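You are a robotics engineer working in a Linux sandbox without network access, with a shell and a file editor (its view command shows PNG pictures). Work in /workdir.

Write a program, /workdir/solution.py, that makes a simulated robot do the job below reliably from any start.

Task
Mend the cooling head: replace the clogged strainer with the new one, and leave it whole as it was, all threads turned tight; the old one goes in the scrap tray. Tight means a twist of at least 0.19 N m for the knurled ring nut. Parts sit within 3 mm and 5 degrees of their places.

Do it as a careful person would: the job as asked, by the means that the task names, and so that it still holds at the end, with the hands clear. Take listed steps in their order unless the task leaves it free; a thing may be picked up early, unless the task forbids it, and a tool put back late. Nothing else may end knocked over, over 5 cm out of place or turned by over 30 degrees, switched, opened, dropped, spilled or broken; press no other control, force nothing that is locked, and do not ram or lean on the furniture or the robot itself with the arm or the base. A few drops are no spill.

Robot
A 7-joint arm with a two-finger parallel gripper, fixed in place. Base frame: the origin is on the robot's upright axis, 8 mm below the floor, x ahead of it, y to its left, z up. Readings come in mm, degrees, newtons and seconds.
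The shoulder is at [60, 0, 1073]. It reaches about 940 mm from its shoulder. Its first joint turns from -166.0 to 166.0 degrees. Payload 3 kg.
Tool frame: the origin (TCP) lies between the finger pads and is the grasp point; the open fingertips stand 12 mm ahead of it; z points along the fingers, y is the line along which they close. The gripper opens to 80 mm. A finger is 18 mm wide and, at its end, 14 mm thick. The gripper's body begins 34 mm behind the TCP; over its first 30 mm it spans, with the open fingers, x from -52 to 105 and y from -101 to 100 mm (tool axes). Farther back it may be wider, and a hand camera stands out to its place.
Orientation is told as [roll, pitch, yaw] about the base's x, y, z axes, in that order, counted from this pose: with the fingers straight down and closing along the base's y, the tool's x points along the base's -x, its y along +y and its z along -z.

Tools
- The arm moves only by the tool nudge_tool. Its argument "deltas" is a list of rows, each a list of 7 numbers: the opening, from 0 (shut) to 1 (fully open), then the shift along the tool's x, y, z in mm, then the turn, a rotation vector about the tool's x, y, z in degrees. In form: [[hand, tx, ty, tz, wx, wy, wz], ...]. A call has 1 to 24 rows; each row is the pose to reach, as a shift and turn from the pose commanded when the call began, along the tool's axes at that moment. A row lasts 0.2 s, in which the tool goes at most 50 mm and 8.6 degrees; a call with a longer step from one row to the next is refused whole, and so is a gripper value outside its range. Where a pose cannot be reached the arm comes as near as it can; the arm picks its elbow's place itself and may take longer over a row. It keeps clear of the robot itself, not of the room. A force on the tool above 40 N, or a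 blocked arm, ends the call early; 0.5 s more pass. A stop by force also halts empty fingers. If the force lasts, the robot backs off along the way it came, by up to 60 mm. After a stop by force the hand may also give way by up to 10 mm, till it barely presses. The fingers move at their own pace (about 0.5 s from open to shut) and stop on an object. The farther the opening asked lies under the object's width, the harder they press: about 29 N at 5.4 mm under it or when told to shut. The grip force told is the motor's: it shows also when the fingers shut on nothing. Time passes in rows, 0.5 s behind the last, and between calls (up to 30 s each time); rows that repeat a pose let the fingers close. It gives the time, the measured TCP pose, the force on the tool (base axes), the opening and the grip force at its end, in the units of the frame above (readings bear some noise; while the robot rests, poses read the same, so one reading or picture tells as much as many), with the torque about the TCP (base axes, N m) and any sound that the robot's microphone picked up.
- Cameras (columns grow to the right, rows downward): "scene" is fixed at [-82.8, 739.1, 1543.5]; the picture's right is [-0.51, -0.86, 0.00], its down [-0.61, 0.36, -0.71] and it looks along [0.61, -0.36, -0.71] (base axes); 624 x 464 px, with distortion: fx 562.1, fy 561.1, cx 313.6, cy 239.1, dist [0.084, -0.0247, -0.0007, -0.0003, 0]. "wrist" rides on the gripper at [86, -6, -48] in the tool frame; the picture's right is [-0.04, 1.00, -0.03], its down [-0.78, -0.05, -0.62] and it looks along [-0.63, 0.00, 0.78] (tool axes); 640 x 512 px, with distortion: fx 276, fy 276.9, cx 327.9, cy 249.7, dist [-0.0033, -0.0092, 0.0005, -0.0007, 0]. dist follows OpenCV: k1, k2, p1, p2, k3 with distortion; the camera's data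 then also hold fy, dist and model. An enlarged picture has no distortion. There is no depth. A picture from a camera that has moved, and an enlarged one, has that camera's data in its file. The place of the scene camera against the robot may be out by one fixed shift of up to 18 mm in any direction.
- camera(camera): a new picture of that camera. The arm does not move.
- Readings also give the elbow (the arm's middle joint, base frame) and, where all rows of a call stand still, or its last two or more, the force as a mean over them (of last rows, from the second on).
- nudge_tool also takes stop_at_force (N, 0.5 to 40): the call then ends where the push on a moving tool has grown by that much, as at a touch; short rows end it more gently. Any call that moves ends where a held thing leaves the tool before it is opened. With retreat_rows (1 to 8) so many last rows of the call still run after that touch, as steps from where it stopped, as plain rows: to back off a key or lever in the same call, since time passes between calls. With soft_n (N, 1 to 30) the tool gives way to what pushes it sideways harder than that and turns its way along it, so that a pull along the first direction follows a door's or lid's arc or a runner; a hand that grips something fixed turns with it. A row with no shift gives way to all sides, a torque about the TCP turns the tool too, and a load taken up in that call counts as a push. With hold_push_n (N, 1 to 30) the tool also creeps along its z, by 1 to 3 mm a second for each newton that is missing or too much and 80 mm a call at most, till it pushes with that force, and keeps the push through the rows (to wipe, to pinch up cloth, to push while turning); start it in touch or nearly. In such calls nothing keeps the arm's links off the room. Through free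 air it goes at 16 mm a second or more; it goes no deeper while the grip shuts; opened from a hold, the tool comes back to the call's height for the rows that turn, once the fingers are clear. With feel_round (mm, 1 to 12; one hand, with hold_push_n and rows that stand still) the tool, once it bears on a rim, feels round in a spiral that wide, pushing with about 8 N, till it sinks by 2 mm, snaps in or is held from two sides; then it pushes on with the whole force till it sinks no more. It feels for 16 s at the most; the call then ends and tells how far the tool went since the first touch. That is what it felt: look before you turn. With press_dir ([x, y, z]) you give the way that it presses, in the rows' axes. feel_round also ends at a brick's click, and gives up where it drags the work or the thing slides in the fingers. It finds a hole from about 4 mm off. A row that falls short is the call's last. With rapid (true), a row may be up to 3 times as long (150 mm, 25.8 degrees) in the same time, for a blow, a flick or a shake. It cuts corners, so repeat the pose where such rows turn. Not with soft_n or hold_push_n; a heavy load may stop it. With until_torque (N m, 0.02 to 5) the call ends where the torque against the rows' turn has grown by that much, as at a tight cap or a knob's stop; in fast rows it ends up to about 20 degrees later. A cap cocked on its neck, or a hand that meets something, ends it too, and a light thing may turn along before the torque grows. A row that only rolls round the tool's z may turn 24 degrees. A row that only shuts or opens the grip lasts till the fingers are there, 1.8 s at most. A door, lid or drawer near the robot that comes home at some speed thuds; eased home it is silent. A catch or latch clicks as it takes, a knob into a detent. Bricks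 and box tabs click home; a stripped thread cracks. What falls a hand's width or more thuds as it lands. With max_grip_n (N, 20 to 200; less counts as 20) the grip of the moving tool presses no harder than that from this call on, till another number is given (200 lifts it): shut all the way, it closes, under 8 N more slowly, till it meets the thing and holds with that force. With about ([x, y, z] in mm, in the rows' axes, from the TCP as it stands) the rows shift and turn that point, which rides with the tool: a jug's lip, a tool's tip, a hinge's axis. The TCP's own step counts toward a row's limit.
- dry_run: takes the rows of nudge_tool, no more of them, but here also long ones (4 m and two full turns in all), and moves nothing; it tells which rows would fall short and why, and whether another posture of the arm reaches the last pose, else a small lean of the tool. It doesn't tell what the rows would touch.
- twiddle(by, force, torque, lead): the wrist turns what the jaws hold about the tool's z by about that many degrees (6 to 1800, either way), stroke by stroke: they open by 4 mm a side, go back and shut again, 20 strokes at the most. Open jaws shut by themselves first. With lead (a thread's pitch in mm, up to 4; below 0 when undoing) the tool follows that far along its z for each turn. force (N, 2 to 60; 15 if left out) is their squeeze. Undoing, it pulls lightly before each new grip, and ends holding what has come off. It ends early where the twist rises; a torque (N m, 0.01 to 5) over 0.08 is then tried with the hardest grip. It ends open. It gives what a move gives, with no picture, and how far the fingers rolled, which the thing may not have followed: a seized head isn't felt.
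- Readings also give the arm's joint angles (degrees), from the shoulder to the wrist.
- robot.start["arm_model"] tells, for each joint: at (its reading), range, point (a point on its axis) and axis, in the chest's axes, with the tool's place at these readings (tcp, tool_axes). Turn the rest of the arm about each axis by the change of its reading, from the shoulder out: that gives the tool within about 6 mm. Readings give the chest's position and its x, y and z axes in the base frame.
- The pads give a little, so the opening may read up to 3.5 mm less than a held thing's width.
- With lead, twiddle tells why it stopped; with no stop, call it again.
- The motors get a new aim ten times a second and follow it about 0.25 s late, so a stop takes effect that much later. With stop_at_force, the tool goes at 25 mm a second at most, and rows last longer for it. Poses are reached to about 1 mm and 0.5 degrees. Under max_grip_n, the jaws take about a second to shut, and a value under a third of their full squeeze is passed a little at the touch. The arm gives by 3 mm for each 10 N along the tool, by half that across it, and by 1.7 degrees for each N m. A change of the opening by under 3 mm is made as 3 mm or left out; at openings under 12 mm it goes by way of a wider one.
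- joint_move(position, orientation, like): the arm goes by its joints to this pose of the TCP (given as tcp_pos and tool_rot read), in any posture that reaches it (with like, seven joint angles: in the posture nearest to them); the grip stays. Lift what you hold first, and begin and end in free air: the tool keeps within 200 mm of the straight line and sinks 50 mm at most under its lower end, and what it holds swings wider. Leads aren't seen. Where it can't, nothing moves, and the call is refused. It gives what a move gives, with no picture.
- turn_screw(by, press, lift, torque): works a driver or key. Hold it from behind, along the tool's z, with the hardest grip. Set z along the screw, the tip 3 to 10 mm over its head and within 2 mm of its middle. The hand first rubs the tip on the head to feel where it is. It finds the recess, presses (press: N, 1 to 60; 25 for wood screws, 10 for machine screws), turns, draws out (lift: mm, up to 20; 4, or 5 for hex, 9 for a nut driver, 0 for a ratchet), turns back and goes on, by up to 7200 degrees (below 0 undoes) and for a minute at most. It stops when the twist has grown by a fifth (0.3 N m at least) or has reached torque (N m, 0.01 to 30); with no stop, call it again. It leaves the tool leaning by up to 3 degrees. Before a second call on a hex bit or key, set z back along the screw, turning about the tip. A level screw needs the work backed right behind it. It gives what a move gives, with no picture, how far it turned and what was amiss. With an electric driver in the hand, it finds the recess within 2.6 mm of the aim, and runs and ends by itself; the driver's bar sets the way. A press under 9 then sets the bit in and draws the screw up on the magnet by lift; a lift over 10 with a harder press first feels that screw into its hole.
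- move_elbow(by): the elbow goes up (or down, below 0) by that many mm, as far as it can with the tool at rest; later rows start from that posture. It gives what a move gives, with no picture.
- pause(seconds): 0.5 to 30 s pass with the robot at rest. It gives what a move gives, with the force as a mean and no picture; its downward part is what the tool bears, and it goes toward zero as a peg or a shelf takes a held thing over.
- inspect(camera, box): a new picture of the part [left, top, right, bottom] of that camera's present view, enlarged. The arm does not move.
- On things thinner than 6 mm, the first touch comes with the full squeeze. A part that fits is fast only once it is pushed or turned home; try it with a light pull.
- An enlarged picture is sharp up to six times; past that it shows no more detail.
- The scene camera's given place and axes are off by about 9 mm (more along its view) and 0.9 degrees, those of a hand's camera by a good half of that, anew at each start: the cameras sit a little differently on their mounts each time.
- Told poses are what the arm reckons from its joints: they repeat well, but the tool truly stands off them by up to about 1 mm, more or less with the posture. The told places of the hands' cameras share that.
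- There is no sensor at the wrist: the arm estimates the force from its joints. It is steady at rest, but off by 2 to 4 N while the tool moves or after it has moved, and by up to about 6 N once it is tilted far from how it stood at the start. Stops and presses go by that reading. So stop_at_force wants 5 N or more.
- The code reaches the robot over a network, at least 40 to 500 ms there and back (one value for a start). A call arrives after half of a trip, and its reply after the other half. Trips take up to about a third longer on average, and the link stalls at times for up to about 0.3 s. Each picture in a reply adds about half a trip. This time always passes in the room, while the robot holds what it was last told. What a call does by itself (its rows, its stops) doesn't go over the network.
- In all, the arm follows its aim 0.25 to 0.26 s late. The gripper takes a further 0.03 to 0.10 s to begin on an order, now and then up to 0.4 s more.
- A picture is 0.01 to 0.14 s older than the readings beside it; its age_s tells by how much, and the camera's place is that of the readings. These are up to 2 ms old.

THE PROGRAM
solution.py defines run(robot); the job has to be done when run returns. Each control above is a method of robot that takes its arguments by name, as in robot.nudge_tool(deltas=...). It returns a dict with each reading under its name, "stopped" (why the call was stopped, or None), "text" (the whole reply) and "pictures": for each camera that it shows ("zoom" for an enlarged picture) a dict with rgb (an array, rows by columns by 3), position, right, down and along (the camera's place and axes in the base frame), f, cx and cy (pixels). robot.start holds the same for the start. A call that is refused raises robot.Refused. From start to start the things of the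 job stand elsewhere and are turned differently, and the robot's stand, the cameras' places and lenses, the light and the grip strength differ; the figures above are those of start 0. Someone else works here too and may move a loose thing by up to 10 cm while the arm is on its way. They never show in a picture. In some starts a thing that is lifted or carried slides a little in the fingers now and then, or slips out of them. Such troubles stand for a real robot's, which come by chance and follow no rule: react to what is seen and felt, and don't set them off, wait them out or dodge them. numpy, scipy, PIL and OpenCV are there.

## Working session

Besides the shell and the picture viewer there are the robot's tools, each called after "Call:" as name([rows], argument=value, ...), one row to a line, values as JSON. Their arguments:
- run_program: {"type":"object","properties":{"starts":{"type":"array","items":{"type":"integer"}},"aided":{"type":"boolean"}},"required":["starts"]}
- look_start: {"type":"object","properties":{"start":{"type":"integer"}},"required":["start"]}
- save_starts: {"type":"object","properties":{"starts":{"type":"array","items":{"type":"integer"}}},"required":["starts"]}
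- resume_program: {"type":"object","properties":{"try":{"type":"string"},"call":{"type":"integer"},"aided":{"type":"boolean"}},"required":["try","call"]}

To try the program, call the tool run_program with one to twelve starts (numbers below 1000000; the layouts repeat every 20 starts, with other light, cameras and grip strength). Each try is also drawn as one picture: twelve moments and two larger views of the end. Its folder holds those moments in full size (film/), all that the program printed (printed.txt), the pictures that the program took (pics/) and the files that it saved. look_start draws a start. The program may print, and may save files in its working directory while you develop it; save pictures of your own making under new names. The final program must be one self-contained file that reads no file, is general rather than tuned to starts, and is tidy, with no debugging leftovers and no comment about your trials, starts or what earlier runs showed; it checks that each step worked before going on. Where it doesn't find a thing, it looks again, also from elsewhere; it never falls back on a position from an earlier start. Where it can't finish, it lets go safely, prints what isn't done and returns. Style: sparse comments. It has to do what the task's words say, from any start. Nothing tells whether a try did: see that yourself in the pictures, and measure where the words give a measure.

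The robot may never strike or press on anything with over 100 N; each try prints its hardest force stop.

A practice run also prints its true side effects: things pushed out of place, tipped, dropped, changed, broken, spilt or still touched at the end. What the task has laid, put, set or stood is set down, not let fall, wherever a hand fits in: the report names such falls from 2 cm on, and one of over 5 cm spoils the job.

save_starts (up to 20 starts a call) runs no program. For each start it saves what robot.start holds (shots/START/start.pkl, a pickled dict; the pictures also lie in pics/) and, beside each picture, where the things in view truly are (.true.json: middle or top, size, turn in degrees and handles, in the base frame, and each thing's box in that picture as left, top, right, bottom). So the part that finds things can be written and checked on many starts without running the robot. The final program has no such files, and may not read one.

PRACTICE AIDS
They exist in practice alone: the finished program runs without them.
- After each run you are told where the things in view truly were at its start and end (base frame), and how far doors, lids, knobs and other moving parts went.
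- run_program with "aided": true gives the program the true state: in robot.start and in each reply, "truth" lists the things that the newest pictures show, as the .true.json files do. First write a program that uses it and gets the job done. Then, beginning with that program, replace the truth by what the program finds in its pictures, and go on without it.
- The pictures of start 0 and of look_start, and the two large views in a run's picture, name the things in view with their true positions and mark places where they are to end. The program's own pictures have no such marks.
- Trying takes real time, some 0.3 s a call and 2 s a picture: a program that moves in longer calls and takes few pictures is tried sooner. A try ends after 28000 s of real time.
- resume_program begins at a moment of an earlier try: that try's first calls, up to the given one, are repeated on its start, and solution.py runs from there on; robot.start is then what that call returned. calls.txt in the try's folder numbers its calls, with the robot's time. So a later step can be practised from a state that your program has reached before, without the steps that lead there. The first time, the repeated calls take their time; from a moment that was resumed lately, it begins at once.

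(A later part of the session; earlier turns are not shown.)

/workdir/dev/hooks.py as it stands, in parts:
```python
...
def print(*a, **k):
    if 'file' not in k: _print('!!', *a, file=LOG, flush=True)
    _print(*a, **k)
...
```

View /workdir/runs/034_start152/film.png

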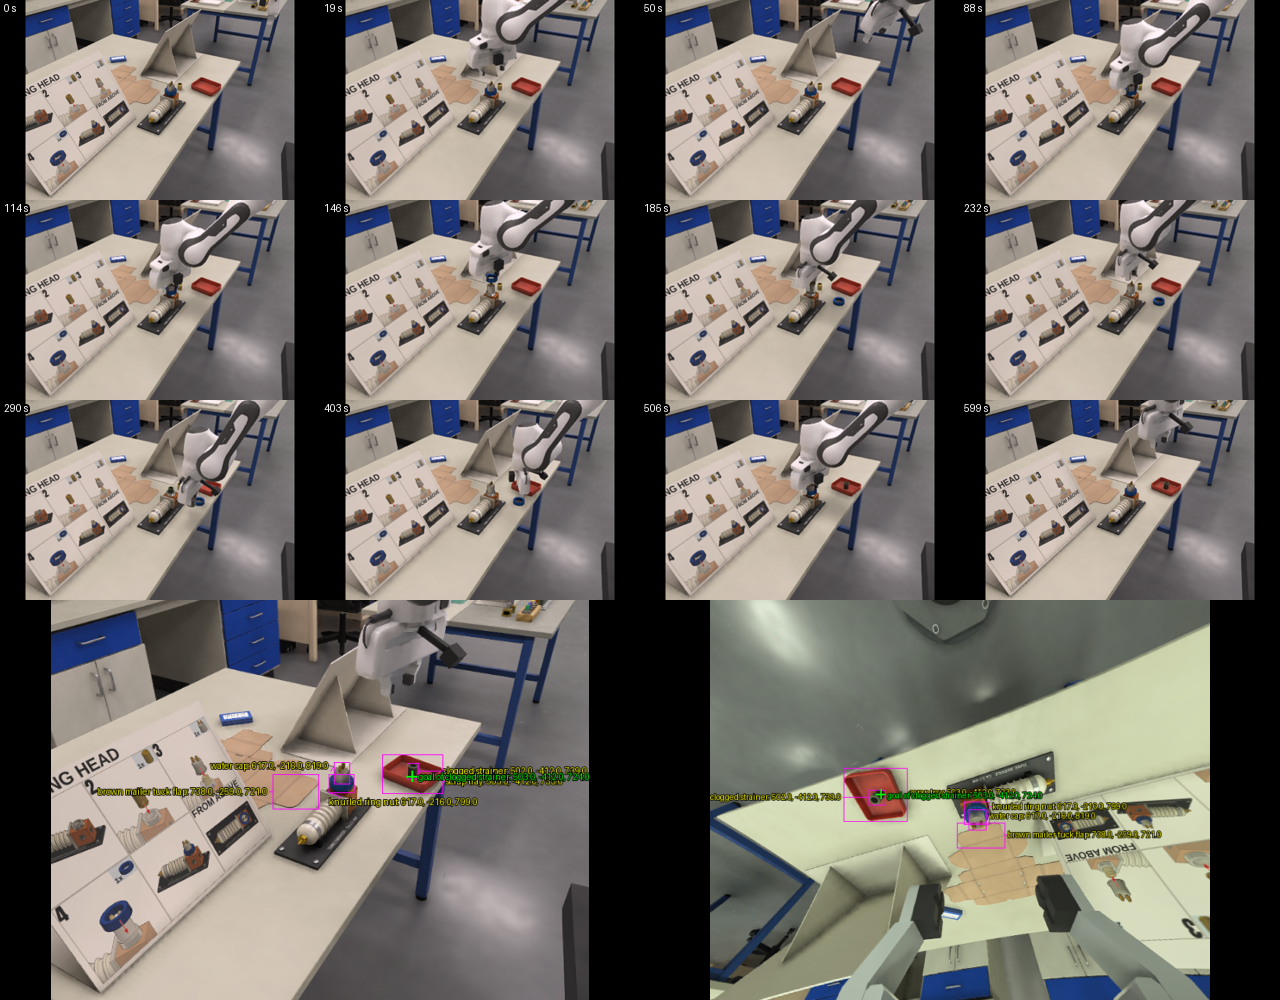

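```bash
cd /workdir/runs/034_start152 && ls pics | grep png | tr '\n' ' '; md5sum solution.py ../../solution.py
```

```text
000_scene.png 000_wrist.png 001_scene.png 002_zoom.png 004_wrist.png 005_zoom.png 008_zoom.png 011_zoom.png 013_zoom.png 016_zoom.png 019_zoom.png 021_zoom.png 032_wrist.png 034_wrist.png 036_wrist.png 039_wrist.png 041_wrist.png 045_wrist.png 048_wrist.png 049_zoom.png 051_zoom.png 056_zoom.png 102_zoom.png 107_wrist.png 114_zoom.png 118_zoom.png 127_zoom.png 130_wrist.png 138_zoom.png 142_zoom.png 147_zoom.png 151_zoom.png 163_zoom.png 171_zoom.png 174_zoom.png 183_zoom.png 186_zoom.png 194_zoom.png 198_wrist.png 205_zoom.png 210_zoom.png 215_zoom.png 218_wrist.png 225_zoom.png 228_zoom.png 234_zoom.png 237_zoom.png 243_zoom.png 248_zoom.png 253_zoom.png 257_zoom.png 266_zoom.png 270_zoom.png 276_zoom.png 280_zoom.png 289_zoom.png 380_zoom.png 10f3e869b25bd8cb85935cff73b03aa3  solution.py
10f3e869b25bd8cb85935cff73b03aa3  ../../solution.py
```

```bash
cd /workdir/runs/034_start152 && python3 - <<'E'
import cv2,numpy as np
n=[127,138,142,147,151,163,171,174,183,186,194,205,210,248,380]
ims=[cv2.putText(cv2.resize(cv2.imread(f'pics/{k:03d}_zoom.png'),(250,200)),str(k),(4,16),0,0.55,(0,255,255),1) for k in n]
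cv2.imwrite('/tmp/b.png',np.vstack([np.hstack(ims[i:i+5]) for i in (0,5,10)]))
E
sed -n '98,160p' calls.txt | awk '{printf "%s:%s:%s ", $1,$2,substr($4,1,3)}'
```

```text
98:179.2:nud 99:180.5:nud 100:184.8:nud 101:186.4:nud 102:186.6:ins 103:188.4:dry 104:193.6:nud 105:193.9:cam 106:195.5:nud 107:197.6:nud 108:199.5:nud 109:199.9:dry 110:201.6:nud 111:203.4:nud 112:203.6:ins 113:204.9:dry 114:206.0:nud 115:206.3:ins 116:207.7:nud 117:210.6:nud 118:212.3:nud 119:214.1:nud 120:214.3:ins 121:215.0:dry 122:220.2:nud 123:220.4:ins 124:221.8:nud 125:227.0:nud 126:228.3:nud 127:230.3:nud 128:230.7:dry 129:232.4:nud 130:233.7:nud 131:234.1:dry 132:235.2:nud 133:237.0:nud 134:237.2:ins 135:238.9:nud 136:241.8:nud 137:243.5:nud 138:244.9:nud 139:249.2:nud 140:250.8:nud 141:251.0:ins 142:251.8:dry 143:252.9:nud 144:253.2:ins 145:254.6:nud 146:259.8:nud 147:260.9:nud 148:262.9:nud 149:263.3:dry 150:265.1:nud 151:266.8:nud 152:267.0:ins 153:268.1:dry 154:269.3:nud 155:269.6:ins 156:271.1:nud 157:273.9:nud 158:275.7:nud 159:277.0:nud 160:281.4:nud 
```

View /tmp/b.png

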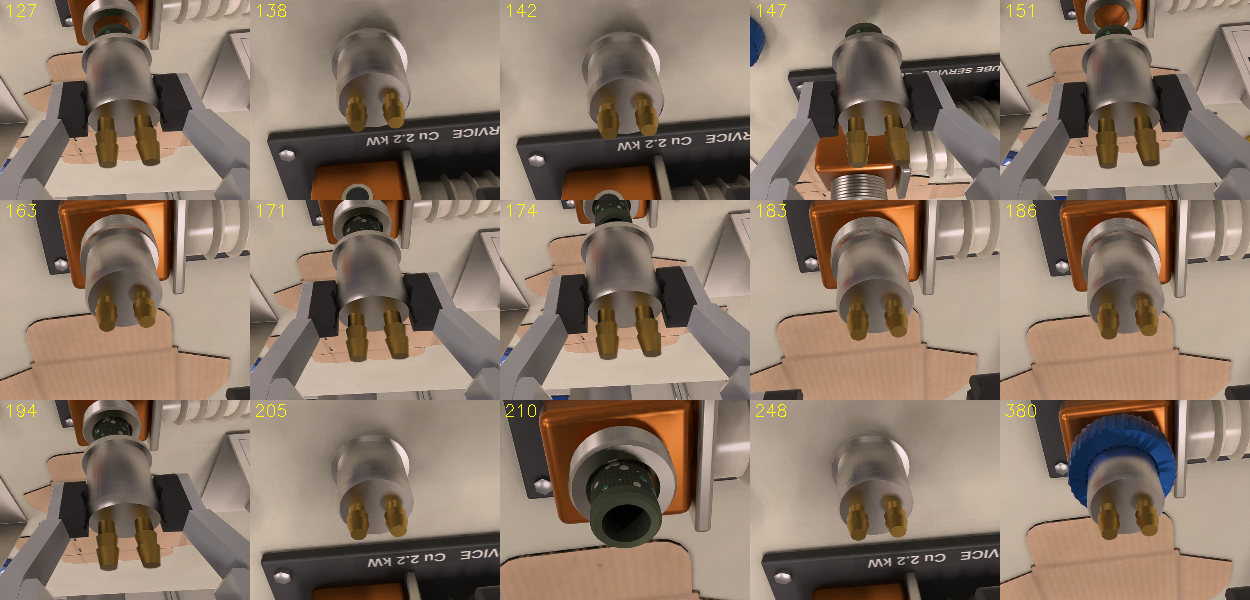

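```bash
cd /workdir && cp solution.py dev/final_034.py && sed -n '160,262p' runs/034_start152/calls.txt | awk '{printf "%s:%s:%s ", $1,$2,substr($4,1,1)}'
```

```text
160:281.4:n 161:282.9:n 162:283.2:i 163:285.1:d 164:290.3:n 165:290.5:c 166:292.2:n 167:296.3:n 168:298.0:n 169:298.4:d 170:300.1:n 171:301.9:n 172:302.1:i 173:304.6:d 174:307.4:n 175:309.1:n 176:309.4:i 177:310.7:n 178:313.5:n 179:315.2:n 180:316.6:n 181:316.8:i 182:317.6:d 183:322.1:n 184:322.4:c 185:324.1:n 186:328.5:n 187:330.3:n 188:330.6:d 189:332.4:n 190:332.6:i 191:333.4:d 192:336.5:n 193:336.8:i 194:338.1:n 195:340.9:n 196:342.7:n 197:344.4:n 198:344.7:i 199:345.3:d 200:349.0:n 201:349.3:i 202:350.6:n 203:355.5:n 204:357.0:n 205:357.5:d 206:359.4:n 207:359.7:i 208:360.4:d 209:363.2:n 210:364.9:n 211:365.2:i 212:368.0:n 213:370.9:n 214:372.6:n 215:374.4:n 216:374.6:i 217:375.3:d 218:380.4:n 219:381.4:n 220:381.6:i 221:382.9:n 222:388.1:n 223:389.7:n 224:391.4:n 225:391.8:d 226:393.6:n 227:395.3:n 228:395.6:i 229:396.5:d 230:400.0:n 231:401.8:n 232:402.0:i 233:403.3:n 234:406.2:n 235:407.9:n 236:409.7:n 237:409.9:i 238:410.5:d 239:415.6:n 240:416.8:n 241:417.0:i 242:418.4:n 243:423.5:n 244:428.7:n 245:430.2:n 246:431.9:n 247:432.3:d 248:434.0:n 249:434.3:i 250:437.1:n 251:438.0:n 252:440.7:n 253:442.4:n 254:443.4:n 255:451.7:n 256:460.1:n 257:461.6:n 258:464.6:n 259:465.5:n 260:467.2:n 261:468.2:n 262:473.8:n 
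```

```bash
cd /workdir && cat > solution.py <<'E'
def run(robot):
    print(robot.start["stopped"])
    print(robot.start["text"][:900])
E
```

```text
(no output)
```

Call:
resume_program(try="034_start152", call=129)

```text
start 152: the program ran to its end; ended at 233 s after 0 calls; force stops 0; side effects: none; picture: runs/035_start152/film.png
truly, at the start (base frame, mm): new strainer middle [620.0, -363.0, 736.0], turned 93.0 degrees; water cap middle [617.0, -216.0, 819.0], turned -99.0 degrees; knurled ring nut middle [617.0, -216.0, 799.0], turned -99.0 degrees; scrap tray top [502.0, -412.0, 724.0], turned -19.0 degrees; scrap tray middle [502.0, -412.0, 733.0], turned -19.0 degrees
truly, at the end (base frame, mm): new strainer middle [620.0, -363.0, 736.0], turned 93.0 degrees; water cap middle [617.0, -216.0, 819.0], turned -98.0 degrees; knurled ring nut middle [507.0, -286.0, 728.0], turned -113.0 degrees; scrap tray top [502.0, -412.0, 724.0], turned -19.0 degrees; brown mailer tuck flap middle [738.0, -259.0, 721.0], turned to -0.0 degrees (shut 90.0, open 0.0); brown mailer lid middle [816.0, -268.0, 721.0], turned to -0.0 degrees (shut 90.0, open 0.0); brown mailer right lid wing middle [827.0, -174.0, 721.0], turned to 0.0 degrees (shut 90.0, open 0.0); scrap tray middle [502.0, -412.0, 733.0], turned -19.0 degrees; brown mailer left lid wing middle [805.0, -361.0, 721.0], turned to 0.0 degrees (shut 90.0, open 0.0); brown mailer back wall middle [899.0, -277.0, 721.0], turned to -0.0 degrees (shut 90.0, open 0.0); brown mailer right back ear middle [912.0, -174.0, 721.0], turned to 0.0 degrees (shut 90.0, open 0.0); brown mailer left back ear middle [888.0, -380.0, 721.0], turned to 0.0 degrees (shut 90.0, open 0.0); leaflet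 middle [854.0, 103.0, 852.0], turned -100.0 degrees; brown mailer middle [983.0, -287.0, 721.0], turned 84.0 degrees; brown mailer right outer wall middle [996.0, -173.0, 721.0], turned to -0.0 degrees (shut 90.0, open 0.0); leaflet middle [730.0, -612.0, 852.0], turned 81.0 degrees
truly, parts that move: brown mailer tuck flap turns from 90 (shut) to 0 (open) degrees: -0 at the start, -0 to -0 on the way, -0 at the end; brown mailer lid turns from 90 (shut) to 0 (open) degrees: -0 at the start, -0 to -0 on the way, -0 at the end; brown mailer right lid wing turns from 90 (shut) to 0 (open) degrees: 0 at the start, 0 to 0 on the way, 0 at the end; brown mailer left lid wing turns from 90 (shut) to 0 (open) degrees: 0 at the start, 0 to 0 on the way, 0 at the end; brown mailer back wall turns from 90 (shut) to 0 (open) degrees: -0 at the start, -0 to -0 on the way, -0 at the end; brown mailer right back ear turns from 90 (shut) to 0 (open) degrees: 0 at the start, 0 to 0 on the way, 0 at the end; brown mailer left back ear turns from 90 (shut) to 0 (open) degrees: 0 at the start, 0 to 0 on the way, 0 at the end; brown mailer right outer wall turns from 90 (shut) to 0 (open) degrees: -0 at the start, -0 to -0 on the way, -0 at the end
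None
time: 232.4
tcp_pos: [616.7, -215.3, 877.3]
tool_rot: [0.2, 0.6, -8.7]
contact_force: [1.2, 0.2, -0.7]
wrist_torque: [-0.15, 0.17, -0.08]
finger_gap: 43.1
grasp_force: 0.1
joint angles: [-48.9, 27.0, 28.6, 116.0, -18.8, 42.1, 0.0]
elbow: [226.9, -131.1, 1322.0]
joints allow a turn about the tool's z of: [130.0, -230.0]
chest position: [0.1, -0.0, 1073.0]
chest axes: [[1.0, 0.0, 0.0], [0.0, 1.0, 0.0], [0.0, 0.0, 1.0]]
```

```bash
cd /workdir && cp dev/final_034.py solution.py && md5sum solution.py && wc -l solution.py && python -c "import ast;ast.parse(open('solution.py').read());print('ok')" && python -c "import solution;print(solution.run)" && grep -nE "open\(|pickle|np\.load|imwrite|truth" solution.py; head -40 solution.py
```

```text
10f3e869b25bd8cb85935cff73b03aa3  solution.py
1511 solution.py
ok
<function run at 0x7f6727e4f380>
"""Replace the cooling head's strainer: nut off, cap off, swap, cap on, nut tight."""
import heapq
import itertools

import cv2
import numpy as np
from scipy.optimize import least_squares
from scipy.spatial.transform import Rotation

EX, EY, EZ = np.eye(3)
TOOL_DOWN = np.diag([-1.0, 1.0, -1.0])


class Failed(Exception):
    """The job cannot go on."""


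class Retry(Exception):
    """A step went wrong in a way that a fresh look and another try may mend."""


def turn(axis, degrees=1.0):
    return Rotation.from_rotvec(np.asarray(axis, float) * degrees, degrees=True).as_matrix()


def turn_vector(R):
    return Rotation.from_matrix(R).as_rotvec(degrees=True)


def tool_axes(rpy):
    return Rotation.from_euler("xyz", rpy, degrees=True).as_matrix() @ TOOL_DOWN


def pointing_down(yaw):
    return turn(EZ, yaw) @ TOOL_DOWN


def unit(v):
    return v / np.maximum(np.linalg.norm(v, axis=-1, keepdims=True), 1e-9)
```

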